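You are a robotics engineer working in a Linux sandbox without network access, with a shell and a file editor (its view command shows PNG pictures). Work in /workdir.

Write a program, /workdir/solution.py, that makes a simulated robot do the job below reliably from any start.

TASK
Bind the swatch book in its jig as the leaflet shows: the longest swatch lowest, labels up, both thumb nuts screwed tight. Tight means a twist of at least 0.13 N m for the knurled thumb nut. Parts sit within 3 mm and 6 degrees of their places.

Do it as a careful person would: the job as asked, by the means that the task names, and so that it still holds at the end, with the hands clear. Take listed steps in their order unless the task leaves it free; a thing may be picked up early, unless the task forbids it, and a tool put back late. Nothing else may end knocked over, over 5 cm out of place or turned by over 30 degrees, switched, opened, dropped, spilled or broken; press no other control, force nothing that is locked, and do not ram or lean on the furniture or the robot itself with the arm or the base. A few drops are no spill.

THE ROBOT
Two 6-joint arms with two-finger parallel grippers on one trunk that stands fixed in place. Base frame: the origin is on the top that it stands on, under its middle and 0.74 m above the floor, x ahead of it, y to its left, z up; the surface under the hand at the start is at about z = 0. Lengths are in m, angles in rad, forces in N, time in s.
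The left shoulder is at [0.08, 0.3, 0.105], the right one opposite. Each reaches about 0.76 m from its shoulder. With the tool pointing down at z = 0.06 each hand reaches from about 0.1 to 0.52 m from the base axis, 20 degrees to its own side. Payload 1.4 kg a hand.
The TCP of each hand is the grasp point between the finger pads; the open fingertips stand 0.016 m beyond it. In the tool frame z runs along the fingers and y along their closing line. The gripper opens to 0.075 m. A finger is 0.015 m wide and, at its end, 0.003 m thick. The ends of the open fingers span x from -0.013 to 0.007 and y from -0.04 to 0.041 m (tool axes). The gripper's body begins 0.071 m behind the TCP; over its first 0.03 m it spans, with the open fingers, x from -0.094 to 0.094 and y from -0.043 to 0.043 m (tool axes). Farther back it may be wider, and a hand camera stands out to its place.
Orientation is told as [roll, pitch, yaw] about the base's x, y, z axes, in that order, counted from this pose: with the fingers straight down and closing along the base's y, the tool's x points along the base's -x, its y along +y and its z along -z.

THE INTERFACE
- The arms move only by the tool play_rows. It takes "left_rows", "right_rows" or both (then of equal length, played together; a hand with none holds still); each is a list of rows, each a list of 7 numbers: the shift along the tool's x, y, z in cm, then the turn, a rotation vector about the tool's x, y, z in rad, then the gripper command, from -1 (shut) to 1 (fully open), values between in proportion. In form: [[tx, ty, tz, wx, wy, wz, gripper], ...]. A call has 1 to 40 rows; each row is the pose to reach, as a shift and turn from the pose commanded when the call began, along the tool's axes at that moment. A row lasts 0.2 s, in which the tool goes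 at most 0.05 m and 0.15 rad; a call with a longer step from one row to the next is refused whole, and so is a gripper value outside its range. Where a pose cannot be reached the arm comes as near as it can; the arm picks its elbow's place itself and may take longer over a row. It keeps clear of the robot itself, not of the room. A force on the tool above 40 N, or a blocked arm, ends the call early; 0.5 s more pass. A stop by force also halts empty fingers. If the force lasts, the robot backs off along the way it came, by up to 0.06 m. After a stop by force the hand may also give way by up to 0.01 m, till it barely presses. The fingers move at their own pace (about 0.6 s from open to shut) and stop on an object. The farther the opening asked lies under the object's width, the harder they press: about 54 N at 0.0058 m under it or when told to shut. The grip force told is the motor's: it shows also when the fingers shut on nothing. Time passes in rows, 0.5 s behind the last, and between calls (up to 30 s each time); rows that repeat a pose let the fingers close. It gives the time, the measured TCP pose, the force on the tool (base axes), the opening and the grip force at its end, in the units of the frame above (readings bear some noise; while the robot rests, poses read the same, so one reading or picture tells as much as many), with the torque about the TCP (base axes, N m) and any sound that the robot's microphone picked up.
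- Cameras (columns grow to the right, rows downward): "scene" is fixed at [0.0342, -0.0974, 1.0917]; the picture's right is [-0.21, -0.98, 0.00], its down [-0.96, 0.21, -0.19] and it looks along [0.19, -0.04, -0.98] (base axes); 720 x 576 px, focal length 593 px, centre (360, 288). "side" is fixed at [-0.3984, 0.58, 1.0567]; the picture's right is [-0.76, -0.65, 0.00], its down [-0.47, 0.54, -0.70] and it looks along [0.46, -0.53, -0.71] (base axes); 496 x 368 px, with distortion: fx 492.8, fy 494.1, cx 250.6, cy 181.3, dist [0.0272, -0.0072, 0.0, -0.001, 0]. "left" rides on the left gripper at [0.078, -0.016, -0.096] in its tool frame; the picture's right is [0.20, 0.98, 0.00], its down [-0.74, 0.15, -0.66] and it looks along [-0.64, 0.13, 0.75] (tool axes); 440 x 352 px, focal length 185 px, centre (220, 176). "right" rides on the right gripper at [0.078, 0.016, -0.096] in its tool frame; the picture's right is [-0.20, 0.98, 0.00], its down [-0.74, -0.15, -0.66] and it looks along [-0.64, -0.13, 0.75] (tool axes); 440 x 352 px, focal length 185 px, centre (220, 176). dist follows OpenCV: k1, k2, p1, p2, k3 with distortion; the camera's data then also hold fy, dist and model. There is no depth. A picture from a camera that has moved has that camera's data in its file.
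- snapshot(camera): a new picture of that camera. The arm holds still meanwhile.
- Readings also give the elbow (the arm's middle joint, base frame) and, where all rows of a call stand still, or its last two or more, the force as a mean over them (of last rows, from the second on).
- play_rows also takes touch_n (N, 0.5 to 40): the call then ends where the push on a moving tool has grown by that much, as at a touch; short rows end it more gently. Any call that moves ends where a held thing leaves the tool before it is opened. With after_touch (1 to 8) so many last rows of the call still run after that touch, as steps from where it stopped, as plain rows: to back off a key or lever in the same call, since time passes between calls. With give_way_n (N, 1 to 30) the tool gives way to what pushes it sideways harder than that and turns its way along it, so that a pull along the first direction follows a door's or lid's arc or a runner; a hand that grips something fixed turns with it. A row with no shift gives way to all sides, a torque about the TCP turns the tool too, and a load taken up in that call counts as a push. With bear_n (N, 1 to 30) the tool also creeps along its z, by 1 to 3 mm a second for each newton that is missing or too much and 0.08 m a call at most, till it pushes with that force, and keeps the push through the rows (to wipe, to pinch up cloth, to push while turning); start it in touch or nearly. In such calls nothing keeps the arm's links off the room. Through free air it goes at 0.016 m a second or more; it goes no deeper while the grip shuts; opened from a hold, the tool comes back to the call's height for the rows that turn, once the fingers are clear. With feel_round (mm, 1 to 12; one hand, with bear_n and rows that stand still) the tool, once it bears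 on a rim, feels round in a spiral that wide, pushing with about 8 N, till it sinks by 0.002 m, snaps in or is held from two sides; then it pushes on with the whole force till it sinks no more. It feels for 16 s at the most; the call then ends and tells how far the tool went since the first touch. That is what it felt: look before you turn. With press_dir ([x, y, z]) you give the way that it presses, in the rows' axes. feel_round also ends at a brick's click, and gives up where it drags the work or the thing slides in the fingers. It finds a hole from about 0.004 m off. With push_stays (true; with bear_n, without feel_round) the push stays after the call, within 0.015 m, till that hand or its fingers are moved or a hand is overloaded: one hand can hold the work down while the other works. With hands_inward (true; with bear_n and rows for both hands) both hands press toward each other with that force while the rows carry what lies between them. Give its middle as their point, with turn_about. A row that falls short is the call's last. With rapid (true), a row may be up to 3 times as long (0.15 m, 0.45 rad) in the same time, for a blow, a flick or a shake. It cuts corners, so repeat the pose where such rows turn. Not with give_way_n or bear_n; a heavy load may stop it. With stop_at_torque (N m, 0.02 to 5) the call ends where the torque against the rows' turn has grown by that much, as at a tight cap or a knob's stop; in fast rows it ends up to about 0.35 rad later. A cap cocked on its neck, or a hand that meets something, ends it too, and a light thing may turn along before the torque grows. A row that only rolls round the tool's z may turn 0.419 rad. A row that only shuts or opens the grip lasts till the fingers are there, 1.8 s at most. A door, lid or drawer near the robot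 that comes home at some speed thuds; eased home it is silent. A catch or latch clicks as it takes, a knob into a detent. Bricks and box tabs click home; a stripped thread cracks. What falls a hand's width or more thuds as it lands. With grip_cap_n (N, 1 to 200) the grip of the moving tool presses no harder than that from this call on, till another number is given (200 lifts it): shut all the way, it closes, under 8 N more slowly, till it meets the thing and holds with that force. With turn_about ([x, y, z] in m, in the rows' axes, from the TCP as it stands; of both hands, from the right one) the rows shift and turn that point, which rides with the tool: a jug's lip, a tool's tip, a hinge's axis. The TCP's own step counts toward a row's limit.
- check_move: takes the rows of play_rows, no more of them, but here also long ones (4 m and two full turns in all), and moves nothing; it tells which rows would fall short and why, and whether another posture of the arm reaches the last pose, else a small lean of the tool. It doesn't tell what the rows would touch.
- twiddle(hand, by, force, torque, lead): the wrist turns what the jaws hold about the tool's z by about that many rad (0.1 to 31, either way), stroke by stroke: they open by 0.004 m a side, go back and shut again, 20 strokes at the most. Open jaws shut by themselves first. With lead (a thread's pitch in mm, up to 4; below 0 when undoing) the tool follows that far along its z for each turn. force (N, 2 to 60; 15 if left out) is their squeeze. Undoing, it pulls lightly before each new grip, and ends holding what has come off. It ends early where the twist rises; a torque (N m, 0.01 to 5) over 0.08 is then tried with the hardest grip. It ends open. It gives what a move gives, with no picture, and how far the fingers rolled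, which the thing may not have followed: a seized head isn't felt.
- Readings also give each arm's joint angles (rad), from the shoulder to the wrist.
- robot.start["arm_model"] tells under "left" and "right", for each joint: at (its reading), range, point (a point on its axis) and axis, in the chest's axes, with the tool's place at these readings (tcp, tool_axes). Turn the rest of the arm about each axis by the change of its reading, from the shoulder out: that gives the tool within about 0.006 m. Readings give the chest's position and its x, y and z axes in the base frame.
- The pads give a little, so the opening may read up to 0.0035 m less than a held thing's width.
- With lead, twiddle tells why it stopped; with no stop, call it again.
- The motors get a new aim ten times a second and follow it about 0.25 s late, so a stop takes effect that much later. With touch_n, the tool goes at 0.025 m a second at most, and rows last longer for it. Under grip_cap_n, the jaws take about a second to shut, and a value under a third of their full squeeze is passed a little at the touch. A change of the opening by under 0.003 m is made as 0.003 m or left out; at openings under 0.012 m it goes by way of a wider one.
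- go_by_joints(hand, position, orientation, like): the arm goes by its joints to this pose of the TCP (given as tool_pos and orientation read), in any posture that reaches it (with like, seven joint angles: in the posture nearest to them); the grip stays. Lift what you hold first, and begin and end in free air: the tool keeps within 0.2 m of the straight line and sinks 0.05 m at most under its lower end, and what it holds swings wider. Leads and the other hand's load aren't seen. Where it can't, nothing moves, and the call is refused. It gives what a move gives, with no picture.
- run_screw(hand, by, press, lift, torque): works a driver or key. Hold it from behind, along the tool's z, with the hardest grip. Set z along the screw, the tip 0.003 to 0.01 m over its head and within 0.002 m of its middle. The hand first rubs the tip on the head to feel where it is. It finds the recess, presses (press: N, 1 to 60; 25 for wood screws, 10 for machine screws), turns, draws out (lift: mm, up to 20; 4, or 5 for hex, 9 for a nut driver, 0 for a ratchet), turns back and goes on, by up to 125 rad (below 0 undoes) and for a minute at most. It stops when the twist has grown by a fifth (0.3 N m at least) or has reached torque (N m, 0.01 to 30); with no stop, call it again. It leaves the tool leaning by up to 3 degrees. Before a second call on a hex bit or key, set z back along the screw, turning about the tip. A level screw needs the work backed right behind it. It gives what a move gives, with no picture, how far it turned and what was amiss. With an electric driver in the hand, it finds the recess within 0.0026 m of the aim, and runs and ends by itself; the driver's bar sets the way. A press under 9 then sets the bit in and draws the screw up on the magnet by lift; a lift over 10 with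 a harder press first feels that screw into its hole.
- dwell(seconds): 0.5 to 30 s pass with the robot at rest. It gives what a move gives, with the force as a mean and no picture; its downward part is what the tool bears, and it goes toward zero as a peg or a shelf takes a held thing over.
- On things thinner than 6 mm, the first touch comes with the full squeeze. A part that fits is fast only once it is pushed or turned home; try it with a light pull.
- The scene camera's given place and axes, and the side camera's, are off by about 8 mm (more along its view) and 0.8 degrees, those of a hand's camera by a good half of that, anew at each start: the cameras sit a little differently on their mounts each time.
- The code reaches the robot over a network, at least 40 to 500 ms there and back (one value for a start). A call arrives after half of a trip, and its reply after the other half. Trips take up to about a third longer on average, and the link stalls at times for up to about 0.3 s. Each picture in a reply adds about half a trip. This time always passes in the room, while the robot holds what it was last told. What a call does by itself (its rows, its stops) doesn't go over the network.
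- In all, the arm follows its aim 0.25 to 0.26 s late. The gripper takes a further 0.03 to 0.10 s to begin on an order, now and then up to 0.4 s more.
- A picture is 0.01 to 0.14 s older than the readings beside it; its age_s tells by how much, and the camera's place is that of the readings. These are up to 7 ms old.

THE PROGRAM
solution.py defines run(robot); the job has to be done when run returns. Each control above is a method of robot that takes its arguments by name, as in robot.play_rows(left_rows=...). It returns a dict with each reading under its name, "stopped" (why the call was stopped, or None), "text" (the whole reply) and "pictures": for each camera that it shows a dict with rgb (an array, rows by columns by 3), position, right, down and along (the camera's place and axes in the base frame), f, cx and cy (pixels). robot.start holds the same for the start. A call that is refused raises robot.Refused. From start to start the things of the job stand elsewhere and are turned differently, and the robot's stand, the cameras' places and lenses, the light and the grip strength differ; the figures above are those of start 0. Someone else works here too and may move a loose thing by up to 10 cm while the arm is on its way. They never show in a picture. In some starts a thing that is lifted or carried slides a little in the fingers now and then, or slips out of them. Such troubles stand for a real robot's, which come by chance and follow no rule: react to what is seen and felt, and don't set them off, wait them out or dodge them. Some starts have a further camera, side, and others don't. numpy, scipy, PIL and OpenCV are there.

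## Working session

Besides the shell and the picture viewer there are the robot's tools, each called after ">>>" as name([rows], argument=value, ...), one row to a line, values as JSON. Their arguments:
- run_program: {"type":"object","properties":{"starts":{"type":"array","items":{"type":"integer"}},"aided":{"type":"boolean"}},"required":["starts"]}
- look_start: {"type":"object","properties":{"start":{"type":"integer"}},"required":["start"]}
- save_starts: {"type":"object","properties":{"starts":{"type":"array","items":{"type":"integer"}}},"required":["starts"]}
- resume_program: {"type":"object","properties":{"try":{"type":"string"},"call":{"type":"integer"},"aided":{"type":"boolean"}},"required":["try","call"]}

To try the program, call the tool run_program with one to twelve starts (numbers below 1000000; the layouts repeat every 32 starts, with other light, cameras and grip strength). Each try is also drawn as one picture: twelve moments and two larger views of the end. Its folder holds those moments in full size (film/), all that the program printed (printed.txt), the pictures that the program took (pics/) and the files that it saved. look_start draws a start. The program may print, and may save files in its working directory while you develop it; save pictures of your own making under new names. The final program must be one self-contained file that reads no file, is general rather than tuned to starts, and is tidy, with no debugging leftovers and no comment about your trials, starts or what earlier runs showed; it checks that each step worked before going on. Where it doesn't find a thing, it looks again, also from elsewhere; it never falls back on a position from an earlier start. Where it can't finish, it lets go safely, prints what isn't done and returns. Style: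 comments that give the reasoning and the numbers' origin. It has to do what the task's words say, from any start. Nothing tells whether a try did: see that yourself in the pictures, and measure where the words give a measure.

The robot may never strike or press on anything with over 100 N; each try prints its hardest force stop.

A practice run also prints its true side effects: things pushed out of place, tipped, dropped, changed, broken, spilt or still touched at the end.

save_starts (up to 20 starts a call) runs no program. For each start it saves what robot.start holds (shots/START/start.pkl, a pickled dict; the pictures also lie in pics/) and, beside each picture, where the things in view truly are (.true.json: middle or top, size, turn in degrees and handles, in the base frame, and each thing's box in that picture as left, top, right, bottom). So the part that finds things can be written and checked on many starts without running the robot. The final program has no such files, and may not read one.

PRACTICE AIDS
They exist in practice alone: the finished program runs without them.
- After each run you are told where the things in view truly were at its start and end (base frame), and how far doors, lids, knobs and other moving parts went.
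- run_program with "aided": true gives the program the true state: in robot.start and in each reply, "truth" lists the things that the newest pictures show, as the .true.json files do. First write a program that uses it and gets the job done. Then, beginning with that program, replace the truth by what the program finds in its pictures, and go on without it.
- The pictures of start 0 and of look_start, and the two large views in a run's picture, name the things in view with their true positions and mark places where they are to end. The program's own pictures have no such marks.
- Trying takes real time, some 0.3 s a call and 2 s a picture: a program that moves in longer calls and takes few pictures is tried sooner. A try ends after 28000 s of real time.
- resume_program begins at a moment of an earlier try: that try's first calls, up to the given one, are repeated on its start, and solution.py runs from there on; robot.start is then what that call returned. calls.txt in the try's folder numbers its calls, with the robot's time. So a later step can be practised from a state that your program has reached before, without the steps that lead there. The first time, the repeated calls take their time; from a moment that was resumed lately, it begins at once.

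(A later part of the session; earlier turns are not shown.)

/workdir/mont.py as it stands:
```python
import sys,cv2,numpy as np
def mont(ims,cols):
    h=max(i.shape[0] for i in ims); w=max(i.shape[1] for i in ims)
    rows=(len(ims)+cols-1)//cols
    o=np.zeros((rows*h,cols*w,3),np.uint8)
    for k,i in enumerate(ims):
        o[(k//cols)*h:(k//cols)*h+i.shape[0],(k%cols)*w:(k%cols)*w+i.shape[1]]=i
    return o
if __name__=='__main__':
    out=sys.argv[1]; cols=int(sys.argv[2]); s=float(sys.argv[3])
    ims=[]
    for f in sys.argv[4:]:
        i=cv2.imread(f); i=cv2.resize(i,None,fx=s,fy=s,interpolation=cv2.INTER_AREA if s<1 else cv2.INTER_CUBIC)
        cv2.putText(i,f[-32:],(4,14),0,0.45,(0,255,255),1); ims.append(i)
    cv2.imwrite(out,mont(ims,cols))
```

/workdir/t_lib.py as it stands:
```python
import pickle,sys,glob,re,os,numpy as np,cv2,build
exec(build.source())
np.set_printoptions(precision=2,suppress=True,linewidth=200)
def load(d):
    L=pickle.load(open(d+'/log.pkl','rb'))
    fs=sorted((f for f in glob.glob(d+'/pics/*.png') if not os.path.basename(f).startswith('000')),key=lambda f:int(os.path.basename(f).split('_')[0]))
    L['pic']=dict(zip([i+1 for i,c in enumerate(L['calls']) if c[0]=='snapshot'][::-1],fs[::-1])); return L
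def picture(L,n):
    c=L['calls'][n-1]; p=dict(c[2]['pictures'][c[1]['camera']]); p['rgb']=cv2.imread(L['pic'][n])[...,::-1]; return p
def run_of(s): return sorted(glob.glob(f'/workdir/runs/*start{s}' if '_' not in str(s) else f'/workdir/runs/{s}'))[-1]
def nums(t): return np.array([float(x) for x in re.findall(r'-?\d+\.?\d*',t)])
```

```bash
cd /workdir && cat story.py nn.py vm.py | head -120; grep -E "^0 [0-9]+ (TROUBLE|MISS|CRASH|SHORT|DRAG|POSTURE)" runs/030_*/notes.txt | grep -v -E "start(236|298|239)" | cut -c1-220
```

```text
"""story.py start [from to] : level-0 notes with the true pose of the part concerned"""
from t_lib import *
L=load(run_of(sys.argv[1])); C=L['calls']; a,b=(map(int,sys.argv[2:4]) if len(sys.argv)>3 else (0,10**6)); last=None
for l,n,t in L['notes']:
    if l or not a<=n<=b or t.startswith(('TURN','SHORT')): continue
    key=next((k for k in ('board','black','blue','green','red','orange','yellow','pink','white','header','strip','nut') if k in t),last); last=key
    tr=next((c[2]['truth'] for c in C[max(n-1,0):] if c[0]=='snapshot' and any(key and key in x['name'] and 'shirt' not in x['name'] for x in c[2].get('truth',[]))),[])
    s=' '.join(f"({','.join(str(round(v*1e3)) for v in x['centre'])} y{x['yaw']:.0f} t{x.get('tilt')})" for x in tr if key in x['name'] and 'shirt' not in x['name'])
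    print(n,t.replace('thumb ','').replace(' swatch','')[:112],s if not t.startswith('PUT') else '')
"""nt.py start from to [maxlevel] [name-substring for truth] [grep]"""
import pickle,sys,glob,re,numpy as np
s=sys.argv[1]; d=sorted(glob.glob(f'runs/*start{s}' if '_' not in s else f'runs/{s}'))[-1]
L=pickle.load(open(d+'/log.pkl','rb')); a,b=int(sys.argv[2]),int(sys.argv[3]); lv=int(sys.argv[4]) if len(sys.argv)>4 else 1
name=sys.argv[5] if len(sys.argv)>5 else ''; pat=sys.argv[6] if len(sys.argv)>6 else ''
out=[(n,1,t) for l,n,t in L['notes'] if a<=n<=b and l<=lv and re.search(pat,t)]
if name:
    for i,c in enumerate(L['calls']):
        if a<=i+1<=b and c[0]=='snapshot':
            for t in c[2].get('truth',[]):
                if name in t['name']: out.append((i+1,0,f"   TRUE {t['name'][:6]} {(np.array(t['centre'])*1e3).round(1).tolist()} yaw {t['yaw']} tilt {t.get('tilt')}"))
for n,_,t in sorted(out,key=lambda e:e[:2]): print(n,t[:170])
"""vm.py run:call,call run:call ... [z2] [c(..)] [n4] [raw]"""
import sys,subprocess,cv2
from mont import mont
opts=[a for a in sys.argv[1:] if ':' not in a]; ims=[]
cols=int(next((a[1:] for a in opts if a[0]=='n'),4))
for a in sys.argv[1:]:
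    if ':' in a:
        r,cs=a.split(':')
        import glob
        r=sorted(glob.glob(f'runs/*start{r}'))[-1][5:] if '_' not in r else r
        for c in cs.split(','):
            sys.argv_backup=sys.argv; g={'__name__':'x'}; old=sys.argv; sys.argv=['vw.py',r,c]+opts
            exec(open('vw.py').read(),g); sys.argv=old; im=g['ims'][0]; cv2.putText(im,r.split('start')[1],(3,30),0,.5,(0,255,255),2); ims.append(im)
cv2.imwrite('v/a.png',mont(ims,min(cols,len(ims))))
runs/030_start112/notes.txt:0 36 SHORT left 0.05 t: 94.3
runs/030_start112/notes.txt:0 37 TROUBLE the left arm was stopped: stopped in row 22 (left hand): the held thing left the tool; the commanded pose is now the measured one
runs/030_start112/notes.txt:0 83 MISS back board 0.00 0.00
runs/030_start112/notes.txt:0 95 MISS back board 1.50 0.00
runs/030_start112/notes.txt:0 109 MISS back board -1.50 0.00
runs/030_start112/notes.txt:0 121 MISS back board 0.75 -1.30
runs/030_start112/notes.txt:0 138 MISS back board -0.75 -1.30
runs/030_start112/notes.txt:0 155 MISS back board 0.75 1.30
runs/030_start112/notes.txt:0 174 MISS back board -0.75 1.30
runs/030_start112/notes.txt:0 213 SHORT right 0.02 t: 382.5
runs/030_start112/notes.txt:0 214 TROUBLE the right arm was stopped: stopped in row 5 (right hand): the held thing left the tool; the commanded pose is now the measured one
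runs/030_start112/notes.txt:0 905 SHORT right 0.15 t: 1818.1
runs/030_start112/notes.txt:0 906 TROUBLE the right arm was stopped: stopped in row 15 (right hand): the held thing left the tool; the commanded pose is now the measured one
runs/030_start114/notes.txt:0 19 TROUBLE there is no room for the fingers beside the white swatch
runs/030_start114/notes.txt:0 23 DRAG white swatch right [-12.7 48.4 -0.00]
runs/030_start114/notes.txt:0 265 MISS orange swatch 0.00 0.00
runs/030_start19/notes.txt:0 19 TROUBLE there is no room for the fingers beside the white swatch
runs/030_start19/notes.txt:0 23 DRAG white swatch left [-44.0 -23.8 -0.00]
runs/030_start19/notes.txt:0 48 POSTURE white swatch Swatch 1.71 False
runs/030_start19/notes.txt:0 48 TROUBLE the white swatch lies another way than it seemed
runs/030_start19/notes.txt:0 350 POSTURE white swatch Swatch 1.71 False
runs/030_start19/notes.txt:0 350 TROUBLE the white swatch lies another way than it seemed
runs/030_start19/notes.txt:0 362 TROUBLE the white swatch is not where it was
runs/030_start19/notes.txt:0 374 POSTURE white swatch Swatch 1.71 False
runs/030_start19/notes.txt:0 374 TROUBLE the white swatch lies another way than it seemed
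runs/030_start22/notes.txt:0 418 TROUBLE the first thumb nut is not where it was
runs/030_start240/notes.txt:0 100 TROUBLE the black swatch is not to be seen in its place
runs/030_start240/notes.txt:0 189 TROUBLE the left arm does not come to rest where it should
runs/030_start240/notes.txt:0 411 MISS yellow swatch 0.00 0.00
runs/030_start246/notes.txt:0 19 TROUBLE the left arm cannot take up the pose
runs/030_start246/notes.txt:0 325 TROUBLE the white swatch is not where it was
runs/030_start246/notes.txt:0 344 POSTURE white swatch Swatch 1.71 False
runs/030_start246/notes.txt:0 344 TROUBLE the white swatch lies another way than it seemed
runs/030_start246/notes.txt:0 394 POSTURE white swatch Swatch 1.71 False
runs/030_start246/notes.txt:0 394 TROUBLE the white swatch lies another way than it seemed
runs/030_start267/notes.txt:0 13 TROUBLE there is no room to lay down the white swatch
runs/030_start267/notes.txt:0 131 MISS black swatch 0.00 0.00
runs/030_start267/notes.txt:0 148 MISS black swatch 1.50 0.00
runs/030_start267/notes.txt:0 159 MISS black swatch -1.50 0.00
runs/030_start267/notes.txt:0 175 MISS black swatch 0.75 -1.30
runs/030_start267/notes.txt:0 190 MISS black swatch -0.75 -1.30
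runs/030_start267/notes.txt:0 203 MISS black swatch 0.75 1.30
runs/030_start267/notes.txt:0 213 MISS black swatch -0.75 1.30
runs/030_start89/notes.txt:0 53 TROUBLE the back board is not to be seen in its place
runs/030_start94/notes.txt:0 19 TROUBLE there is no room for the fingers beside the white swatch
runs/030_start94/notes.txt:0 23 DRAG white swatch left [-32.0 38.4 -0.00]
runs/030_start94/notes.txt:0 48 TROUBLE there is no room for the fingers beside the white swatch
runs/030_start94/notes.txt:0 52 DRAG white swatch left [-4.4 49.8 -0.00]
runs/030_start94/notes.txt:0 77 TROUBLE there is no room for the fingers beside the white swatch
runs/030_start94/notes.txt:0 81 DRAG white swatch left [2.4 49.9 -0.00]
runs/030_start94/notes.txt:0 106 TROUBLE there is no room for the fingers beside the white swatch
runs/030_start94/notes.txt:0 110 DRAG white swatch left [9.0 49.2 -0.00]
runs/030_start94/notes.txt:0 135 TROUBLE there is no room for the fingers beside the white swatch
runs/030_start94/notes.txt:0 139 DRAG white swatch left [2.6 49.9 -0.00]
runs/030_start94/notes.txt:0 297 MISS black swatch 0.00 0.00
runs/030_start94/notes.txt:0 646 MISS binding strip 0.00 0.00
```

```bash
cd /workdir && for s in 236 298 239; do echo == $s; grep -E "^0 " runs/030_start$s/notes.txt | grep -v TURN | cut -c1-170 | tail -n 75 | head -n 75; done | head -230
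```

```text
== 236
0 12 PICK back board left cost 0.10 G -40.0 -0.00 flip False
0 53 PUT back board [0.33 -1.31 3.6 -0.50 -0.64 -0.15]
0 58 TROUBLE the back board is not to be seen in its place
0 63 PICK black swatch right cost 0.34 G 0.00 -0.00 flip False
0 87 SHORT right 0.02 t: 190.7
0 88 TROUBLE the right arm was stopped: stopped in row 4 (right hand): the held thing left the tool; the commanded pose is now the measured one
0 100 PICK black swatch right cost 2.2 G -2.1 -10.0 flip False
0 129 PUT black swatch [-1.62 0.91 -0.06 -0.34 -0.44 0.82]
0 134 PICK blue swatch left cost 0.10 G 0.00 -0.00 flip False
0 175 PUT blue swatch [-0.26 1.05 -0.34 -0.27 0.70 -0.49]
0 180 PICK green swatch left cost 0.08 G 0.00 -0.00 flip False
0 220 PUT green swatch [0.10 0.34 -2.0 0.84 0.76 -0.32]
0 225 PICK red swatch left cost 0.01 G 0.00 -0.00 flip False
0 252 PUT red swatch [1.27 1.33 -1.49 0.21 0.28 0.42]
0 261 PICK orange swatch left cost 3.1 G 2.1 10.0 slant False tip False spot [360.0 160.0 -1.57]
0 285 PICK orange swatch left cost 0.01 G 0.00 -0.00 flip False
0 317 PUT orange swatch [0.13 0.76 -1.44 0.01 0.59 0.68]
0 322 PICK yellow swatch right cost 0.10 G 0.00 -0.00 flip False
0 363 PUT yellow swatch [-0.64 -1.23 0.37 -0.15 1.01 -0.30]
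0 368 PICK pink swatch right cost 0.00 G 0.00 -0.00 flip False
0 399 PUT pink swatch [0.17 -0.23 0.69 -0.41 -0.29 0.59]
0 404 PICK white swatch right cost 0.00 G 0.00 -0.00 flip False
0 433 MISS white swatch 0.00 0.00
0 444 PUT white swatch [0.42 -0.35 -0.30 -0.53 -0.70 0.25]
0 449 PICK header card right cost 0.00 G 0.00 -0.00 flip False
0 476 PUT header card [0.47 0.10 -1.05 0.01 0.37 -0.40]
0 481 PICK binding strip right cost 0.24 G -2.1 -10.0 flip False
0 500 SHORT right 0.03 t: 911.0
0 501 TROUBLE the right arm was stopped: stopped in row 5 (right hand): the held thing left the tool; the commanded pose is now the measured one
0 518 PICK binding strip left cost 25.1 G 0.00 -0.00 flip False
0 535 TROUBLE there is no room for the fingers beside the binding strip
0 539 DRAG binding strip left [-42.7 26.0 -0.00]
0 557 PICK binding strip left cost 25.1 G 0.00 -0.00 flip False
0 563 TROUBLE there is no room for the fingers beside the binding strip
0 567 DRAG binding strip left [-31.9 38.5 0.00]
0 592 PICK binding strip left cost 25.1 G 0.00 -0.00 flip False
0 602 TROUBLE there is no room for the fingers beside the binding strip
0 606 TROUBLE the binding strip is out of reach
0 623 PICK binding strip right cost 0.44 G 0.00 -0.00 flip False
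0 642 TROUBLE the binding strip is not where it was
0 666 PICK binding strip left cost 1.07 G -4.1 -20.0 flip False
0 684 TROUBLE the left arm cannot take up the pose
0 684 PICK binding strip left cost 3.1 G -6.0 -30.0 flip False
0 697 TROUBLE the binding strip is not where it was
0 725 TROUBLE the binding strip is out of reach
0 751 PICK binding strip right cost 3.6 G -4.1 20.0 slant False tip False spot [320.0 120.0 -0.26]
0 758 SHORT right 0.15 t: 1667.2
0 759 TROUBLE the right arm was stopped: out of reach
0 765 TROUBLE the binding strip is out of reach
0 791 PICK binding strip right cost 6.6 G -4.1 20.0 slant False tip False spot [320.0 120.0 -0.26]
0 797 TROUBLE the binding strip is not where it was
0 827 PICK binding strip left cost 0.36 G -2.1 -10.0 flip False
0 845 TROUBLE the binding strip is not where it was
0 872 PICK binding strip right cost 3.1 G 0.00 -0.00 flip False
0 895 TROUBLE the fingers meet something beside the binding strip
0 895 PICK binding strip right cost 5.4 G 0.00 -0.00 flip False
0 906 TROUBLE the fingers meet something beside the binding strip
0 912 DRAG binding strip right [-40.5 -29.3 0.00]
0 937 PICK binding strip right cost 2.9 G 0.00 -0.00 flip False
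0 953 TROUBLE the fingers meet something beside the binding strip
0 953 PICK binding strip right cost 5.0 G 0.00 -0.00 flip False
0 964 TROUBLE the fingers meet something beside the binding strip
0 970 DRAG binding strip right [-48.0 -13.9 -0.00]
0 1004 TROUBLE the binding strip is out of reach
0 1032 PICK binding strip right cost 1.79 G 0.00 -0.00 flip False
0 1048 TROUBLE the fingers meet something beside the binding strip
0 1048 PICK binding strip right cost 4.4 G 0.00 -0.00 flip False
0 1059 TROUBLE the fingers meet something beside the binding strip
== 298
0 1088 MISS back board 0.75 -1.30
0 1102 MISS back board -0.75 -1.30
0 1113 MISS back board 0.75 1.30
0 1123 MISS back board -0.75 1.30
0 1131 TROUBLE the back board is not to be seen in the fingers
0 1148 PICK back board left cost 7.9 G -84.0 30.0 slant False tip False spot [400.0 320.0 -1.31]
0 1182 PICK white swatch right cost 2.6 G -54.1 20.0 slant False tip False spot [120.0 -140.0 -0.26]
0 1196 TROUBLE the fingers missed the white swatch
0 1202 PICK white swatch right cost 3.3 G -16.1 20.0 slant False tip False spot [120.0 100.0 -0.26]
0 1212 TROUBLE the white swatch is not where it was
0 1212 PICK back board left cost 0.10 G -40.0 -0.00 flip False
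0 1254 MISS back board 0.00 0.00
0 1265 MISS back board 1.50 0.00
0 1279 MISS back board -1.50 0.00
0 1293 MISS back board 0.75 -1.30
0 1308 MISS back board -0.75 -1.30
0 1322 MISS back board 0.75 1.30
0 1338 MISS back board -0.75 1.30
0 1357 MISS back board 2.2 -1.30
0 1372 MISS back board 2.2 1.30
0 1384 MISS back board -2.2 -1.30
0 1399 MISS back board 3.0 0.00
0 1408 MISS back board -2.2 1.30
0 1422 MISS back board -3.0 0.00
0 1425 TROUBLE the back board is not to be seen in the fingers
0 1437 PICK back board left cost 1.86 G -22.1 -10.0 flip False
0 1476 MISS back board 0.00 0.00
0 1488 MISS back board 1.50 0.00
0 1500 MISS back board -1.50 0.00
0 1513 MISS back board 0.75 -1.30
0 1526 TROUBLE the back board is not to be seen in the fingers
0 1538 PICK back board left cost 0.10 G -40.0 -0.00 flip False
0 1573 MISS back board 0.00 0.00
0 1583 MISS back board 1.50 0.00
0 1593 MISS back board -1.50 0.00
0 1603 MISS back board 0.75 -1.30
0 1615 MISS back board -0.75 -1.30
0 1633 MISS back board 0.75 1.30
0 1646 MISS back board -0.75 1.30
0 1658 MISS back board 2.2 -1.30
0 1668 MISS back board 2.2 1.30
0 1679 MISS back board -2.2 -1.30
0 1692 MISS back board 3.0 0.00
0 1703 MISS back board -2.2 1.30
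0 1719 MISS back board -3.0 0.00
0 1731 MISS back board 0.00 -2.6
0 1732 TROUBLE the back board does not go in
0 1744 PICK back board right cost 27.7 G -42.1 -10.0 flip False
0 1785 MISS back board 0.00 0.00
0 1790 TROUBLE the back board is not to be seen in the fingers
0 1801 PICK back board left cost 1.87 G -17.9 10.0 flip False
0 1838 MISS back board 0.00 0.00
0 1880 MISS back board 1.50 0.00
0 1899 MISS back board -1.50 0.00
0 1913 MISS back board 0.75 -1.30
0 1924 MISS back board -0.75 -1.30
0 1940 MISS back board 0.75 1.30
0 1982 MISS back board -0.75 1.30
0 1983 TROUBLE the left arm cannot take up the pose
0 1994 PICK back board left cost 2.1 G -62.1 -10.0 flip False
0 2035 MISS back board 0.00 0.00
0 2049 MISS back board 1.50 0.00
0 2059 MISS back board -1.50 0.00
0 2071 MISS back board 0.75 -1.30
0 2087 MISS back board -0.75 -1.30
0 2101 MISS back board 0.75 1.30
0 2115 MISS back board -0.75 1.30
0 2132 MISS back board 2.2 -1.30
0 2147 MISS back board 2.2 1.30
0 2157 MISS back board -2.2 -1.30
0 2172 MISS back board 3.0 0.00
0 2184 MISS back board -2.2 1.30
0 2197 MISS back board -3.0 0.00
0 2209 MISS back board 0.00 -2.6
0 2210 TROUBLE the back board does not go in
== 239
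0 12 PICK back board left cost 1.11 G -37.9 10.0 flip False
0 48 PUT back board [0.82 -0.36 0.42 -0.36 -0.58 -0.07]
0 53 TROUBLE the back board is not to be seen in its place
0 58 PICK black swatch left cost 0.24 G -2.1 -10.0 flip False
0 93 PUT black swatch [-0.99 0.42 -0.64 1.10 1.08 -0.66]
0 98 PICK blue swatch left cost 0.00 G 0.00 -0.00 flip False
0 127 PUT blue swatch [0.47 -0.15 0.23 -0.11 -0.22 0.10]
0 132 PICK green swatch left cost 0.00 G 0.00 -0.00 flip False
0 158 PUT green swatch [0.10 -0.38 0.61 -0.03 0.16 -0.39]
0 163 PICK red swatch left cost 0.00 G 0.00 -0.00 flip False
0 185 PUT red swatch [0.96 0.10 0.87 0.19 -0.11 -0.18]
0 190 PICK orange swatch left cost 0.00 G 0.00 -0.00 flip False
0 213 PUT orange swatch [0.59 -0.26 -0.73 -0.07 -0.11 0.13]
0 222 PICK yellow swatch right cost 3.1 G 0.00 0.00 slant False tip False spot [140.0 -60.0 0.52]
0 245 PICK yellow swatch left cost 0.10 G 0.00 -0.00 flip False
0 273 PUT yellow swatch [-0.65 0.56 0.24 0.29 0.31 -0.38]
0 278 PICK pink swatch left cost 0.00 G 0.00 -0.00 flip False
0 301 PUT pink swatch [-0.41 0.41 -1.26 0.31 0.71 0.12]
0 306 PICK white swatch left cost 0.25 G 0.00 -0.00 flip False
0 327 PUT white swatch [0.30 -0.57 0.31 0.15 0.26 -0.06]
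0 332 PICK header card left cost 0.00 G 0.00 -0.00 flip False
0 354 PUT header card [-0.08 0.44 -0.22 -0.07 0.45 -0.01]
0 359 PICK binding strip left cost 0.24 G -2.1 -10.0 flip False
0 387 PUT binding strip [0.97 -0.07 0.68 0.01 -0.38 -0.08]
0 398 PICK first thumb nut right cost 3.1 G 0.00 0.00 slant False tip False spot [340.0 80.0 -1.31]
0 424 PICK first thumb nut left cost 0.13 G 0.00 -0.00 flip False
0 485 PUT first thumb nut 0.00 0.00 1.77 [0.81 -0.65 -2.1]
0 624 PICK second thumb nut left cost 0.13 G 0.00 -0.00 flip False
0 649 TROUBLE the second thumb nut is not where it was
0 716 PICK second thumb nut right cost 4.6 G 0.00 0.00 slant False tip False spot [340.0 80.0 -0.79]
0 722 TROUBLE the second thumb nut is not where it was
0 788 PICK second thumb nut left cost 3.7 G 0.00 -0.00 flip False
0 813 TROUBLE the second thumb nut is not where it was
0 880 PICK second thumb nut left cost 26.7 G 0.00 -0.00 flip False
0 905 TROUBLE the second thumb nut is not where it was
0 962 PICK second thumb nut left cost 3.5 G 0.00 -0.00 flip False
0 987 TROUBLE the second thumb nut is not where it was
0 1044 PICK second thumb nut left cost 2.6 G 0.00 -0.00 flip False
0 1069 TROUBLE the second thumb nut is not where it was
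0 1135 PICK second thumb nut left cost 1.78 G 0.00 -0.00 flip False
0 1160 TROUBLE the second thumb nut is not where it was
0 1227 TROUBLE the second thumb nut is nowhere to be seen
0 1299 TROUBLE the second thumb nut is nowhere to be seen
0 1371 PICK second thumb nut left cost 27.6 G 0.00 -0.00 flip False
0 1396 TROUBLE the second thumb nut is not where it was
0 1453 PICK second thumb nut left cost 4.0 G 0.00 -0.00 flip False
0 1478 TROUBLE the second thumb nut is not where it was
0 1545 TROUBLE the second thumb nut is nowhere to be seen
0 1617 TROUBLE the second thumb nut is nowhere to be seen
0 1679 PICK second thumb nut left cost 6.5 G 0.00 -0.00 flip False
0 1704 TROUBLE the second thumb nut is not where it was
0 1771 TROUBLE the second thumb nut is nowhere to be seen
0 1843 TROUBLE the second thumb nut is nowhere to be seen
0 1915 TROUBLE the second thumb nut is nowhere to be seen
0 1987 TROUBLE the second thumb nut is nowhere to be seen
0 2059 PICK second thumb nut left cost 27.7 G 0.00 -0.00 flip True
0 2085 TROUBLE the second thumb nut is not where it was
0 2152 TROUBLE the second thumb nut is nowhere to be seen
```

```bash
cd /workdir && python story.py 298 0 1200 | grep -v MISS | cut -c1-200; python nn.py 298 0 60 1 white | cut -c1-200 | head -80
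```

```text
13 PICK white left cost 28.1 G 0.00 0.00 slant False tip False spot [380.0 260.0 -1.57] (299,77,12 y-174 t0)
19 TROUBLE there is no room for the fingers beside the white (299,77,12 y-174 t0)
23 TROUBLE the white is out of reach (299,77,12 y-174 t0)
23 PICK back board left cost 0.10 G -40.0 -0.00 flip False (408,460,25 y11 t0)
250 TROUBLE the back board does not go in (335,157,37 y-71 t12)
264 PICK back board left cost 0.10 G -40.0 -0.00 flip False (335,157,37 y-71 t12)
327 TROUBLE the back board is not to be seen in the fingers (303,98,42 y-90 t1)
338 PICK back board left cost 1.61 G -17.9 10.0 flip False (335,157,37 y-72 t12)
385 TROUBLE the back board is not to be seen in the fingers (300,100,47 y-90 t6)
396 PICK back board left cost 2.1 G -44.1 -20.0 flip False (337,157,37 y-72 t12)
444 TROUBLE the back board is not to be seen in the fingers (299,100,49 y-90 t1)
455 PICK back board left cost 3.3 G -60.0 -0.00 flip False (335,158,37 y-71 t12)
684 TROUBLE the back board does not go in (337,157,100 y-72 t13)
695 PICK back board left cost 4.5 G -2.9 10.0 flip False (332,159,37 y-71 t12)
718 TROUBLE the left arm was stopped: stopped in row 1 (left hand): the held thing left the tool; the commanded pose (226,-54,14 y-84 t0)
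730 PICK back board right cost 3.1 G -82.1 -20.0 flip False (331,155,37 y-72 t13)
743 TROUBLE the right arm cannot take up the pose (331,155,37 y-72 t13)
743 PICK back board left cost 5.9 G -24.1 -20.0 flip False (331,155,37 y-72 t13)
780 TROUBLE the back board is not to be seen in the fingers (302,99,49 y-90 t2)
791 PICK back board left cost 6.4 G -57.9 10.0 flip False (332,155,37 y-72 t13)
1000 TROUBLE the back board does not go in (332,153,103 y-74 t15)
1011 PICK back board left cost 6.8 G -46.0 -30.0 flip False (330,154,37 y-73 t13)
1131 TROUBLE the back board is not to be seen in the fingers (302,98,42 y-90 t1)
1148 PICK back board left cost 7.9 G -84.0 30.0 slant False tip False spot [400.0 320.0 -1.31] (329,154,37 y-72 t13)
1182 PICK white right cost 2.6 G -54.1 20.0 slant False tip False spot [120.0 -140.0 -0.26] (287,60,12 y-172 t0)
1196 TROUBLE the fingers missed the white (287,60,12 y-172 t0)
5    TRUE white  [299.0, 77.0, 12.0] yaw -174.0 tilt 0
5 fingers left 1.00
10    TRUE white  [299.0, 77.0, 12.0] yaw -174.0 tilt 0
10 fingers right 0.99
11    TRUE white  [299.0, 77.0, 12.0] yaw -174.0 tilt 0
11 jig 0.63 [289.5 103.8 -0.00] 0.00 leaflet [178.0 76.4 1.88]
12    TRUE white  [299.0, 77.0, 12.0] yaw -174.0 tilt 0
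12 scene scene blue swatch 0.77 [256.7 314.4 12.0] 0.28 in sight 1.00
12 scene scene green swatch 0.78 [204.5 476.0 12.0] 0.28 in sight 1.00
12 scene scene red swatch 0.75 [249.3 -37.9 12.0] 0.10 in sight 1.00
12 scene scene orange swatch 0.75 [216.0 393.2 12.0] 0.27 in sight 1.00
12 scene scene yellow swatch 0.71 [259.7 -288.3 12.0] 0.09 in sight 1.00
12 scene scene pink swatch 0.80 [251.1 231.6 12.0] 0.28 in sight 1.00
12 scene scene back board 0.79 [389.1 505.4 0.00] 1.76 in sight 1.00
12 scene scene black swatch 0.78 [280.5 -197.4 12.0] 0.09 in sight 1.00
12 scene scene white swatch 0.89 [289.1 82.0 8.0] -1.46 in sight 1.00
12 scene scene header card 0.79 [394.6 -19.3 12.0] 0.07 in sight 1.00
12 scene scene binding strip 0.74 [400.7 -98.5 12.0] 0.03 in sight 1.00
12 scene scene first thumb nut 0.83 [419.6 -203.6 0.00] -0.00 in sight 1.00
12 scene scene second thumb nut 0.82 [448.2 -297.3 0.00] -0.00 in sight 1.00
13    TRUE white  [299.0, 77.0, 12.0] yaw -174.0 tilt 0
13 PICK white swatch left cost 28.1 G 0.00 0.00 slant False tip False spot [380.0 260.0 -1.57]
19    TRUE white  [299.0, 77.0, 12.0] yaw -174.0 tilt 0
19   find white swatch score 0.91 0.90 agree 0.61 0.96 off [-1.54 2.6 12.5 0.69 4.0 0.14]
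19 TROUBLE there is no room for the fingers beside the white swatch
23    TRUE white  [299.0, 77.0, 12.0] yaw -174.0 tilt 0
23 TROUBLE the white swatch is out of reach
23 PICK back board left cost 0.10 G -40.0 -0.00 flip False
29    TRUE white  [299.0, 77.0, 12.0] yaw -174.0 tilt 0
29   find jig score 0.64 0.62 agree 0.21 0.85 off [2.7 -3.1 -7.4 1.48 5.8 1.35]
29   jig True 17.0
31    TRUE white  [299.0, 77.0, 12.0] yaw -174.0 tilt 0
31   find jig score 0.66 0.63 agree 0.79 0.80 off [2.8 -1.75 1.08 0.17 1.55 -0.41]
31   jig True 16.0
36    TRUE white  [299.0, 77.0, 12.0] yaw -174.0 tilt 0
36   find back board score 0.73 0.71 agree 0.41 0.91 off [0.05 7.3 2.1 0.97 0.26 0.95]
38    TRUE white  [299.0, 77.0, 12.0] yaw -174.0 tilt 0
38   find back board score 0.71 0.65 agree 0.84 0.81 off [-0.72 0.75 -0.67 1.46 -0.39 0.21]
40    TRUE white  [299.0, 77.0, 12.0] yaw -174.0 tilt 0
40   find back board score 0.65 0.61 agree 0.76 0.74 off [-0.78 -0.58 0.55 0.06 -0.02 -0.14]
40   trim [0.96 1.96 0.96 2.3] h 10.0
41   trim [-0.26 -0.57 -0.26 -0.49] h 10.4
42    TRUE white  [299.0, 77.0, 12.0] yaw -174.0 tilt 0
42   find back board score 0.64 0.54 agree 0.77 0.78 off [0.49 0.12 0.06 0.38 -0.02 0.38]
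42   trim [-0.47 -0.50 -0.47 -0.53] h 10.4
44   down, short 1.97
45   shut 59.2 26.0
46    TRUE white  [299.0, 77.0, 12.0] yaw -174.0 tilt 0
46   find back board score 0.68 0.63 agree 0.81 0.84 off [-0.18 -0.07 0.24 -0.21 0.23 -0.29]
46   held [-40.4 -0.05 15.3] [-0.98 -0.94 0.22] 0.22
51    TRUE white  [299.0, 77.0, 12.0] yaw -174.0 tilt 0
51   find back board score 0.63 0.57 agree 0.86 0.53 off [-0.35 -0.00 0.12 0.26 -0.06 -0.04]
51   held [-40.3 -0.04 15.3] [-1.09 -0.94 0.25] 0.58
51   find jig score 0.61 0.47 agree 0.78 0.73 off [-0.15 -0.79 0.67 -0.09 0.25 -0.27]
51   jig True 6.1
51   trim [1.33 -1.48 1.29 2.0] h 9.1
52   trim [0.30 -0.84 0.29 -0.11] h 9.1
53   trim [-0.28 0.15 -0.29 -0.63] h 9.2
54   trim [0.02 -0.20 0.01 0.01] h 9.1
55    TRUE white  [299.0, 77.0, 12.0] yaw -174.0 tilt 0
55   find back board score 0.64 0.61 agree 0.86 0.35 off [-0.11 0.04 0.05 0.11 -0.03 0.03]
55   held [-40.3 -0.03 15.3] [-1.11 -1.00 0.27] 0.15
55   find jig score 0.62 0.56 agree 0.57 0.70 off [0.38 -1.81 0.22 -0.12 0.64 -0.40]
55   jig True 23.6
55   trim [-0.47 1.08 -0.47 1.58] h 9.0
56   trim [1.26 -0.57 1.26 -0.57] h 9.0
57   trim [-0.17 -0.45 -0.17 -0.68] h 9.0
58   trim [-0.48 0.09 -0.49 0.64] h 9.0
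59   trim [-0.05 0.27 -0.05 0.55] h 9.0
60   trim [0.53 0.05 0.53 -0.47] h 9.1
```

View /workdir/runs/030_start298/film.png

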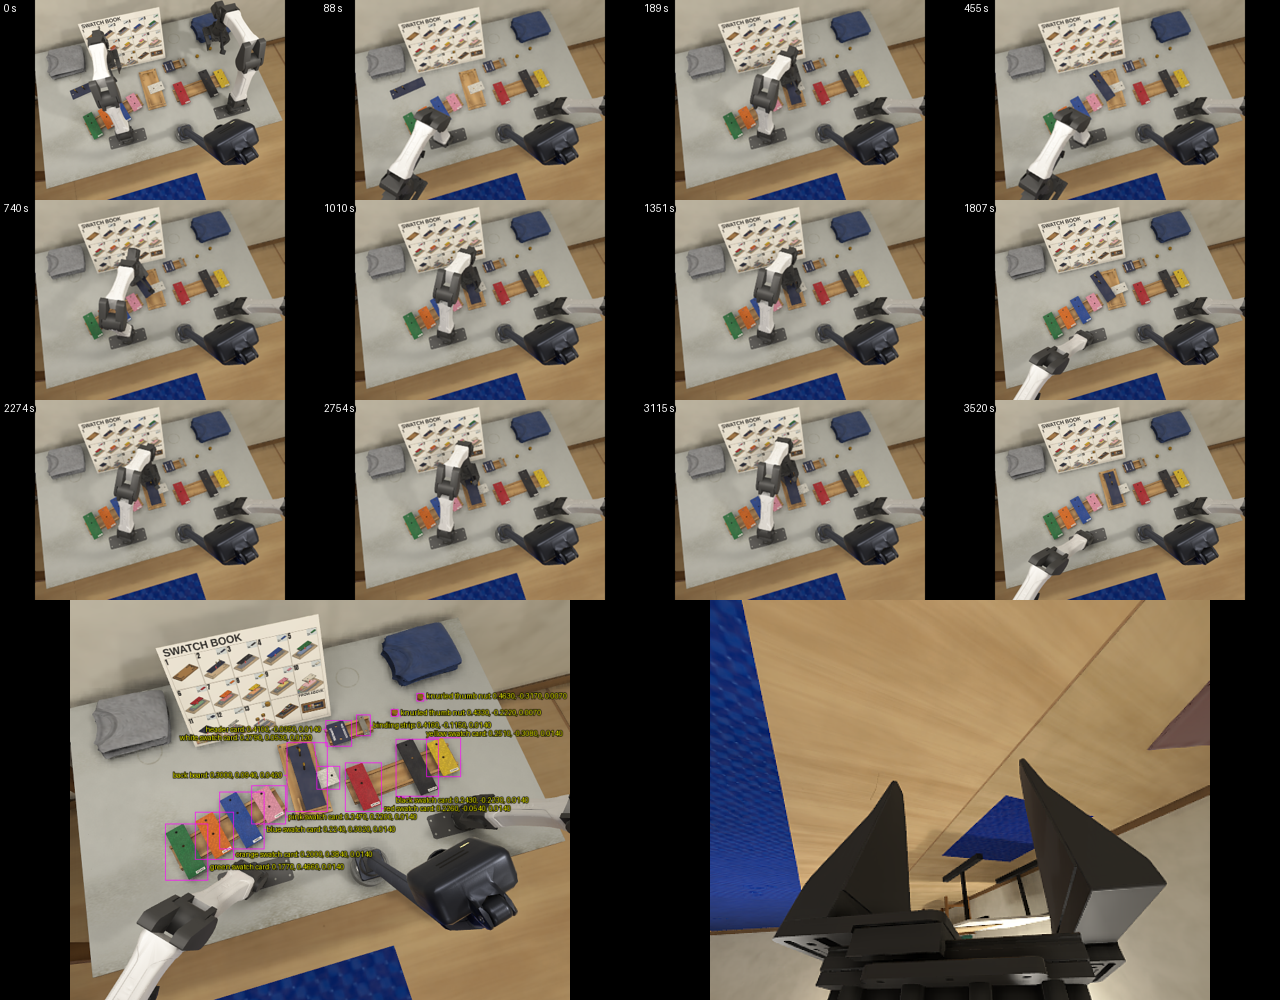

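```bash
cd /workdir && cat replay.py t_lib.py; for s in 94 114 19 267; do echo == $s; python nn.py $s 11 50 1 white "white|DRAG|dragged" | cut -c1-170 | awk '!/TRUE/ || $0!=p {print} {p=$0}' | head -24; done
```

```text
"""Replays a logged try through a saved build: replay(run, source, key) runs till the first Trouble after call `after`."""
import sys,pickle,glob,os,cv2,numpy as np,types
from t_lib import load,picture,run_of
class Stop(Exception): pass
def module(path):
    m=types.ModuleType('sol'); exec(open(path).read(),m.__dict__); return m
class Fake:
    class Refused(Exception): pass
    def __init__(s,L,n,until): s.L,s.n,s.until,s.start=L,n,until,L['start']
    def __getattr__(s,name):
        def call(**kw):
            if s.n>=s.until: raise Stop()
            c=s.L['calls'][s.n]; s.n+=1
            assert c[0]==name,(s.n,c[0],name)
            if 'refused' in c[2]: raise s.Refused(c[2]['refused'])
            if name=='snapshot': return dict(c[2],pictures={kw['camera']:picture(s.L,s.n)})
            return c[2]
        return call
def replay(S,L,key,until):
    robot=Fake(L,L['states'][key][0],until); job=S.restore(robot,L['states'][key][1]); return job
import pickle,sys,glob,re,os,numpy as np,cv2,build
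exec(build.source())
np.set_printoptions(precision=2,suppress=True,linewidth=200)
def load(d):
    L=pickle.load(open(d+'/log.pkl','rb'))
    fs=sorted((f for f in glob.glob(d+'/pics/*.png') if not os.path.basename(f).startswith('000')),key=lambda f:int(os.path.basename(f).split('_')[0]))
    L['pic']=dict(zip([i+1 for i,c in enumerate(L['calls']) if c[0]=='snapshot'][::-1],fs[::-1])); return L
def picture(L,n):
    c=L['calls'][n-1]; p=dict(c[2]['pictures'][c[1]['camera']]); p['rgb']=cv2.imread(L['pic'][n])[...,::-1]; return p
def run_of(s): return sorted(glob.glob(f'/workdir/runs/*start{s}' if '_' not in str(s) else f'/workdir/runs/{s}'))[-1]
def nums(t): return np.array([float(x) for x in re.findall(r'-?\d+\.?\d*',t)])
== 94
11    TRUE white  [327.0, 9.0, 12.0] yaw 21.0 tilt 0
12    TRUE white  [327.0, 9.0, 12.0] yaw 21.0 tilt 0
12 scene scene white swatch 0.90 [332.8 25.7 8.0] 1.93 in sight 1.00
13    TRUE white  [327.0, 9.0, 12.0] yaw 21.0 tilt 0
13 PICK white swatch right cost 28.3 G -2.1 10.0 slant False tip False spot [120.0 120.0 2.1]
19    TRUE white  [327.0, 9.0, 12.0] yaw 21.0 tilt 0
19   find white swatch score 0.82 0.81 agree 0.35 0.89 off [-8.6 22.7 6.8 1.28 -0.67 -2.2]
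19 TROUBLE there is no room for the fingers beside the white swatch
23    TRUE white  [327.0, 9.0, 12.0] yaw 21.0 tilt 0
23 DRAG white swatch left [-32.0 38.4 -0.00]
29    TRUE white  [327.0, 9.0, 12.0] yaw 21.0 tilt 0
29   find white swatch score 0.91 0.91 agree 0.97 0.97 off [1.11 7.7 7.2 2.7 0.22 -2.9]
34   dragged [-21.4 26.0 0.24] [6.3 -7.4 3.5]
41    TRUE white  [309.0, 30.0, 12.0] yaw 22.0 tilt 0
41 scene scene white swatch 0.98 [308.3 39.9 8.0] 1.93 in sight 1.00
42    TRUE white  [309.0, 30.0, 12.0] yaw 22.0 tilt 0
42 PICK white swatch right cost 27.7 G -2.1 10.0 slant False tip False spot [120.0 120.0 2.1]
48    TRUE white  [309.0, 30.0, 12.0] yaw 22.0 tilt 0
48   find white swatch score 0.74 0.72 agree 0.87 0.87 off [-0.82 1.76 2.4 -1.40 -2.3 -0.12]
48   find white swatch score 0.74 0.72 agree 0.87 0.87 off [-0.82 1.76 2.4 -1.51 -2.3 -0.12]
48 TROUBLE there is no room for the fingers beside the white swatch
== 114
11    TRUE white  [297.0, -169.0, 12.0] yaw -46.0 tilt 0
12    TRUE white  [297.0, -169.0, 12.0] yaw -46.0 tilt 0
12 scene scene white swatch 0.89 [295.2 -169.2 8.0] 0.76 in sight 1.00
13    TRUE white  [297.0, -169.0, 12.0] yaw -46.0 tilt 0
13 PICK white swatch right cost 25.3 G 0.00 0.00 slant False tip False spot [400.0 -80.0 0.00]
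19    TRUE white  [297.0, -169.0, 12.0] yaw -46.0 tilt 0
19   find white swatch score 0.90 0.90 agree 0.38 1.00 off [1.70 -3.5 7.2 8.6 5.2 -10.4]
19 TROUBLE there is no room for the fingers beside the white swatch
23    TRUE white  [297.0, -169.0, 12.0] yaw -46.0 tilt 0
23 DRAG white swatch right [-12.7 48.4 -0.00]
29    TRUE white  [297.0, -169.0, 12.0] yaw -46.0 tilt 0
29   find white swatch score 0.89 0.88 agree 1.00 1.00 off [-0.41 2.9 0.67 5.5 -1.73 1.49]
34   dragged [-13.4 37.2 -2.8] [-3.4 -6.5 2.7]
41    TRUE white  [286.0, -140.0, 11.0] yaw -49.0 tilt 10
41 scene scene white swatch 0.94 [295.3 -137.4 8.0] 0.67 in sight 1.00
42    TRUE white  [286.0, -140.0, 11.0] yaw -49.0 tilt 10
42 PICK white swatch right cost 1.60 G -50.0 0.00 slant False tip False spot [420.0 -80.0 0.00]
48    TRUE white  [286.0, -140.0, 11.0] yaw -49.0 tilt 10
48   find white swatch score 0.81 0.79 agree 0.93 0.93 off [-1.69 0.41 0.93 0.67 1.60 1.40]
48   find white swatch score 0.81 0.79 agree 0.93 0.93 off [-1.74 0.41 1.02 0.68 1.67 1.39]
50    TRUE white  [286.0, -140.0, 11.0] yaw -49.0 tilt 10
50   find white swatch score 0.77 0.76 agree 0.83 0.83 off [0.36 0.21 0.27 1.03 -0.02 -0.18]
50   find white swatch score 0.77 0.76 agree 0.81 0.81 off [0.24 0.22 0.35 1.31 -0.09 -0.17]
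== 19
11    TRUE white  [317.0, 203.0, 12.0] yaw -53.0 tilt 0
12    TRUE white  [317.0, 203.0, 12.0] yaw -53.0 tilt 0
12 scene scene white swatch 0.86 [338.1 225.2 8.0] 0.64 in sight 1.00
13    TRUE white  [317.0, 203.0, 12.0] yaw -53.0 tilt 0
13 PICK white swatch left cost 27.8 G 0.00 0.00 slant False tip False spot [320.0 100.0 1.05]
19    TRUE white  [317.0, 203.0, 12.0] yaw -53.0 tilt 0
19   find white swatch score 0.88 0.87 agree 0.22 1.00 off [-27.0 -8.2 7.7 -13.2 6.2 -1.29]
19 TROUBLE there is no room for the fingers beside the white swatch
23    TRUE white  [317.0, 203.0, 12.0] yaw -53.0 tilt 0
23 DRAG white swatch left [-44.0 -23.8 -0.00]
29    TRUE white  [317.0, 203.0, 12.0] yaw -53.0 tilt 0
29   find white swatch score 0.86 0.86 agree 1.00 1.00 off [-0.33 -3.0 1.44 -2.5 0.57 0.43]
34   dragged [-22.5 -21.8 2.2] [8.1 2.1 7.9]
41    TRUE white  [299.0, 188.0, 12.0] yaw -53.0 tilt 0
41 scene scene white swatch 0.94 [305.9 203.0 8.0] 0.65 in sight 1.00
42    TRUE white  [299.0, 188.0, 12.0] yaw -53.0 tilt 0
42 PICK white swatch left cost 27.8 G -50.0 0.00 slant False tip False spot [340.0 320.0 -1.57]
48    TRUE white  [299.0, 188.0, 12.0] yaw -53.0 tilt 0
48   find white swatch score 0.86 0.85 agree 0.98 0.98 off [0.40 -1.20 4.3 -4.8 2.3 0.32]
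48   find white swatch score 0.86 0.85 agree 1.00 0.98 off [0.23 -1.23 4.6 -5.3 2.4 0.32]
48 POSTURE white swatch Swatch 1.71 False
48 TROUBLE the white swatch lies another way than it seemed
== 267
11    TRUE white  [296.0, 69.0, 9.0] yaw 96.0 tilt 12
12    TRUE white  [296.0, 69.0, 9.0] yaw 96.0 tilt 12
12 scene scene white swatch 0.89 [278.1 71.9 8.0] -3.0 in sight 1.00
13    TRUE white  [296.0, 69.0, 9.0] yaw 96.0 tilt 12
13 TROUBLE there is no room to lay down the white swatch
14    TRUE white  [296.0, 69.0, 9.0] yaw 96.0 tilt 12
14 PICK white swatch left cost 3.1 G 0.00 0.00 slant False tip False spot [360.0 460.0 -0.79]
20    TRUE white  [296.0, 69.0, 9.0] yaw 96.0 tilt 12
20   find white swatch score 0.90 0.90 agree 0.43 1.00 off [-7.5 1.79 0.22 0.00 -0.09 -2.3]
22    TRUE white  [296.0, 69.0, 9.0] yaw 96.0 tilt 12
22   find white swatch score 0.85 0.85 agree 0.89 0.95 off [-1.54 2.1 -1.46 -0.66 1.00 0.66]
24    TRUE white  [296.0, 69.0, 9.0] yaw 96.0 tilt 12
24   find white swatch score 0.75 0.74 agree 0.89 0.87 off [-0.35 1.06 0.48 0.22 0.26 -0.18]
26    TRUE white  [296.0, 69.0, 9.0] yaw 96.0 tilt 12
26   find white swatch score 0.76 0.74 agree 0.87 0.87 off [-0.49 -0.58 -0.18 -0.26 -0.15 0.09]
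30    TRUE white  [296.0, 70.0, 9.0] yaw 96.0 tilt 9
30   find white swatch score 0.67 0.64 agree 0.87 0.87 off [0.29 -0.18 0.42 -1.64 -0.21 -0.61]
35    TRUE white  [352.0, 465.0, 81.0] yaw -135.0 tilt 3
35   find white swatch score 0.62 0.56 agree 0.81 0.81 off [-0.53 -0.27 -0.58 -0.71 0.22 -0.56]
49    TRUE white  [353.0, 466.0, 2.0] yaw -134.0 tilt 0
```

```bash
cd /workdir && python story.py 236 478 1100 | cut -c1-200; python nn.py 236 500 610 1 "" "scene|find bind|dragged|down|shut" | cut -c1-170 | head -50
```

```text
481 PICK binding strip right cost 0.24 G -2.1 -10.0 flip False (413,-220,14 y-84 t0)
501 TROUBLE the right arm was stopped: stopped in row 5 (right hand): the held thing left the tool; the commanded po (310,-1,28 y-90 t0)
518 PICK binding strip left cost 25.1 G 0.00 -0.00 flip False (410,-196,6 y12 t0)
535 TROUBLE there is no room for the fingers beside the binding strip (410,-196,6 y12 t0)
539 DRAG binding strip left [-42.7 26.0 -0.00] (410,-196,6 y12 t0)
557 PICK binding strip left cost 25.1 G 0.00 -0.00 flip False (410,-196,6 y12 t0)
563 TROUBLE there is no room for the fingers beside the binding strip (410,-196,6 y12 t0)
567 DRAG binding strip left [-31.9 38.5 0.00] (410,-196,6 y12 t0)
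592 PICK binding strip left cost 25.1 G 0.00 -0.00 flip False (410,-196,6 y12 t0)
602 TROUBLE there is no room for the fingers beside the binding strip (410,-196,6 y12 t0)
606 TROUBLE the binding strip is out of reach (410,-196,6 y12 t0)
623 PICK binding strip right cost 0.44 G 0.00 -0.00 flip False (410,-196,6 y12 t0)
642 TROUBLE the binding strip is not where it was (410,-196,6 y12 t0)
666 PICK binding strip left cost 1.07 G -4.1 -20.0 flip False (410,-196,6 y12 t0)
684 TROUBLE the left arm cannot take up the pose (410,-196,6 y12 t0)
684 PICK binding strip left cost 3.1 G -6.0 -30.0 flip False (410,-196,6 y12 t0)
697 TROUBLE the binding strip is not where it was (410,-196,6 y12 t0)
725 TROUBLE the binding strip is out of reach (410,-196,6 y12 t0)
751 PICK binding strip right cost 3.6 G -4.1 20.0 slant False tip False spot [320.0 120.0 -0.26] (410,-196,6 y12 t0)
759 TROUBLE the right arm was stopped: out of reach (410,-196,6 y12 t0)
765 TROUBLE the binding strip is out of reach (410,-196,6 y12 t0)
791 PICK binding strip right cost 6.6 G -4.1 20.0 slant False tip False spot [320.0 120.0 -0.26] (410,-196,6 y12 t0)
797 TROUBLE the binding strip is not where it was (410,-196,6 y12 t0)
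827 PICK binding strip left cost 0.36 G -2.1 -10.0 flip False (410,-196,6 y12 t0)
845 TROUBLE the binding strip is not where it was (410,-196,6 y12 t0)
872 PICK binding strip right cost 3.1 G 0.00 -0.00 flip False (410,-196,6 y12 t0)
895 TROUBLE the fingers meet something beside the binding strip (411,-197,6 y12 t0)
895 PICK binding strip right cost 5.4 G 0.00 -0.00 flip False (411,-197,6 y12 t0)
906 TROUBLE the fingers meet something beside the binding strip (411,-197,6 y12 t0)
912 DRAG binding strip right [-40.5 -29.3 0.00] (411,-197,6 y12 t0)
937 PICK binding strip right cost 2.9 G 0.00 -0.00 flip False (392,-214,6 y7 t0)
953 TROUBLE the fingers meet something beside the binding strip (392,-214,6 y7 t0)
953 PICK binding strip right cost 5.0 G 0.00 -0.00 flip False (392,-214,6 y7 t0)
964 TROUBLE the fingers meet something beside the binding strip (393,-214,6 y7 t0)
970 DRAG binding strip right [-48.0 -13.9 -0.00] (393,-214,6 y7 t0)
1004 TROUBLE the binding strip is out of reach (361,-223,6 y5 t0)
1032 PICK binding strip right cost 1.79 G 0.00 -0.00 flip False (361,-223,6 y5 t0)
1048 TROUBLE the fingers meet something beside the binding strip (362,-223,6 y5 t0)
1048 PICK binding strip right cost 4.4 G 0.00 -0.00 flip False (362,-223,6 y5 t0)
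1059 TROUBLE the fingers meet something beside the binding strip 
507   find binding strip score 0.35 0.32 agree 0.12 0.14 off [-2.2 -1.05 -1.53 0.72 -0.25 3.1]
511 scene scene binding strip 0.72 [-13.6 337.2 8.0] 1.91 in sight 0.57
511 scene scene binding strip 0.72 [-13.6 337.2 8.0] 1.91 in sight 0.57
518 scene scene binding strip 0.65 [283.0 9.3 54.1] 1.84 in sight 1.00
535   find binding strip score 0.73 0.66 agree 0.40 0.40 off [21.8 72.5 32.3 -6.3 22.2 -64.0]
535   find binding strip score 0.72 0.54 agree 0.37 0.67 off [6.1 -3.4 -4.1 18.2 11.3 -22.9]
545   find binding strip score 0.70 0.46 agree 0.53 0.58 off [1.88 3.8 -4.2 32.1 -2.9 -9.2]
545   find binding strip score 0.74 0.53 agree 0.63 0.53 off [-0.61 0.78 0.73 4.4 5.5 1.07]
550   dragged [-37.1 20.3 -7.2] [4.7 -5.6 0.70]
557 scene scene binding strip 0.75 [281.2 7.9 54.1] 1.48 in sight 1.00
563   find binding strip score 0.73 0.55 agree 0.73 0.64 off [-2.8 -0.36 2.8 -12.5 13.8 6.9]
563   find binding strip score 0.75 0.64 agree 0.73 0.78 off [18.1 4.2 -21.2 -17.9 12.3 6.9]
573   find binding strip score 0.70 0.52 agree 0.51 0.74 off [5.3 2.1 -4.8 6.3 -0.63 -8.8]
573   find binding strip score 0.73 0.54 agree 0.50 0.60 off [5.3 -0.57 -14.8 29.2 -10.6 -6.9]
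578   dragged [-21.6 26.9 -4.3] [5.8 -7.5 2.2]
585 scene scene binding strip 0.71 [-13.3 337.2 8.0] 1.91 in sight 0.52
585 scene scene binding strip 0.71 [-13.3 337.2 8.0] 1.91 in sight 0.52
592 scene scene binding strip 0.71 [282.7 10.1 54.1] 1.85 in sight 1.00
602   find binding strip score 0.65 0.51 agree 0.35 0.51 off [3.2 5.9 -29.4 17.6 17.5 22.3]
602   find binding strip score 0.73 0.58 agree 0.35 0.46 off [4.9 -1.95 -4.3 19.3 30.7 -12.5]
```

```bash
cd /workdir && python - <<'E'
from t_lib import *
L=load(run_of(236))
print([(n,L['calls'][n-1][1]['camera'][0]) for n in sorted(L['pic']) if 490<n<1064])
E
```

```text
[(491, 'r'), (493, 'r'), (495, 'r'), (498, 'r'), (507, 'r'), (511, 's'), (518, 's'), (528, 'l'), (530, 'l'), (535, 'l'), (539, 's'), (545, 'l'), (557, 's'), (563, 'l'), (567, 's'), (573, 'l'), (585, 's'), (592, 's'), (602, 'l'), (606, 's'), (612, 'l'), (616, 's'), (623, 's'), (633, 'r'), (635, 'r'), (640, 'r'), (642, 'r'), (645, 'r'), (649, 's'), (656, 's'), (657, 'l'), (658, 'r'), (665, 's'), (666, 'l'), (676, 'l'), (678, 'l'), (684, 'l'), (687, 'l'), (689, 'l'), (695, 'l'), (697, 'l'), (703, 'l'), (707, 's'), (714, 's'), (715, 'l'), (716, 'r'), (725, 's'), (731, 'l'), (735, 's'), (742, 's'), (751, 's'), (757, 'r'), (765, 's'), (771, 'l'), (775, 's'), (782, 's'), (791, 's'), (797, 'r'), (806, 'l'), (810, 's'), (817, 's'), (818, 'l'), (819, 'r'), (826, 's'), (827, 'l'), (837, 'l'), (839, 'l'), (845, 'l'), (848, 'l'), (854, 's'), (861, 's'), (862, 'l'), (863, 'r'), (870, 's'), (871, 'l'), (872, 'r'), (882, 'r'), (884, 'r'), (889, 'r'), (891, 'r'), (893, 'r'), (900, 'r'), (902, 'r'), (904, 'r'), (912, 's'), (918, 'r'), (930, 's'), (937, 's'), (947, 'r'), (949, 'r'), (951, 'r'), (958, 'r'), (960, 'r'), (962, 'r'), (970, 's'), (976, 'r'), (988, 's'), (995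, 's'), (1004, 's'), (1010, 'r'), (1014, 's'), (1021, 's'), (1022, 'l'), (1023, 'r'), (1030, 's'), (1031, 'l'), (1032, 'r'), (1042, 'r'), (1044, 'r'), (1046, 'r'), (1053, 'r'), (1055, 'r'), (1057, 'r')]
```

```bash
cd /workdir && python vm.py 236:498,507,889,893,904,951,1046,1057 n4 raw && python - <<'E'
import cv2
from t_lib import *
L=load(run_of(236))
ims=[cv2.resize(cv2.imread(L['pic'][n])[60:330,300:660],None,fx=2.4,fy=2.4,interpolation=cv2.INTER_CUBIC) for n in (511,870)]
cv2.imwrite('v/b.png',np.hstack(ims))
E
```

```text
(no output)
```

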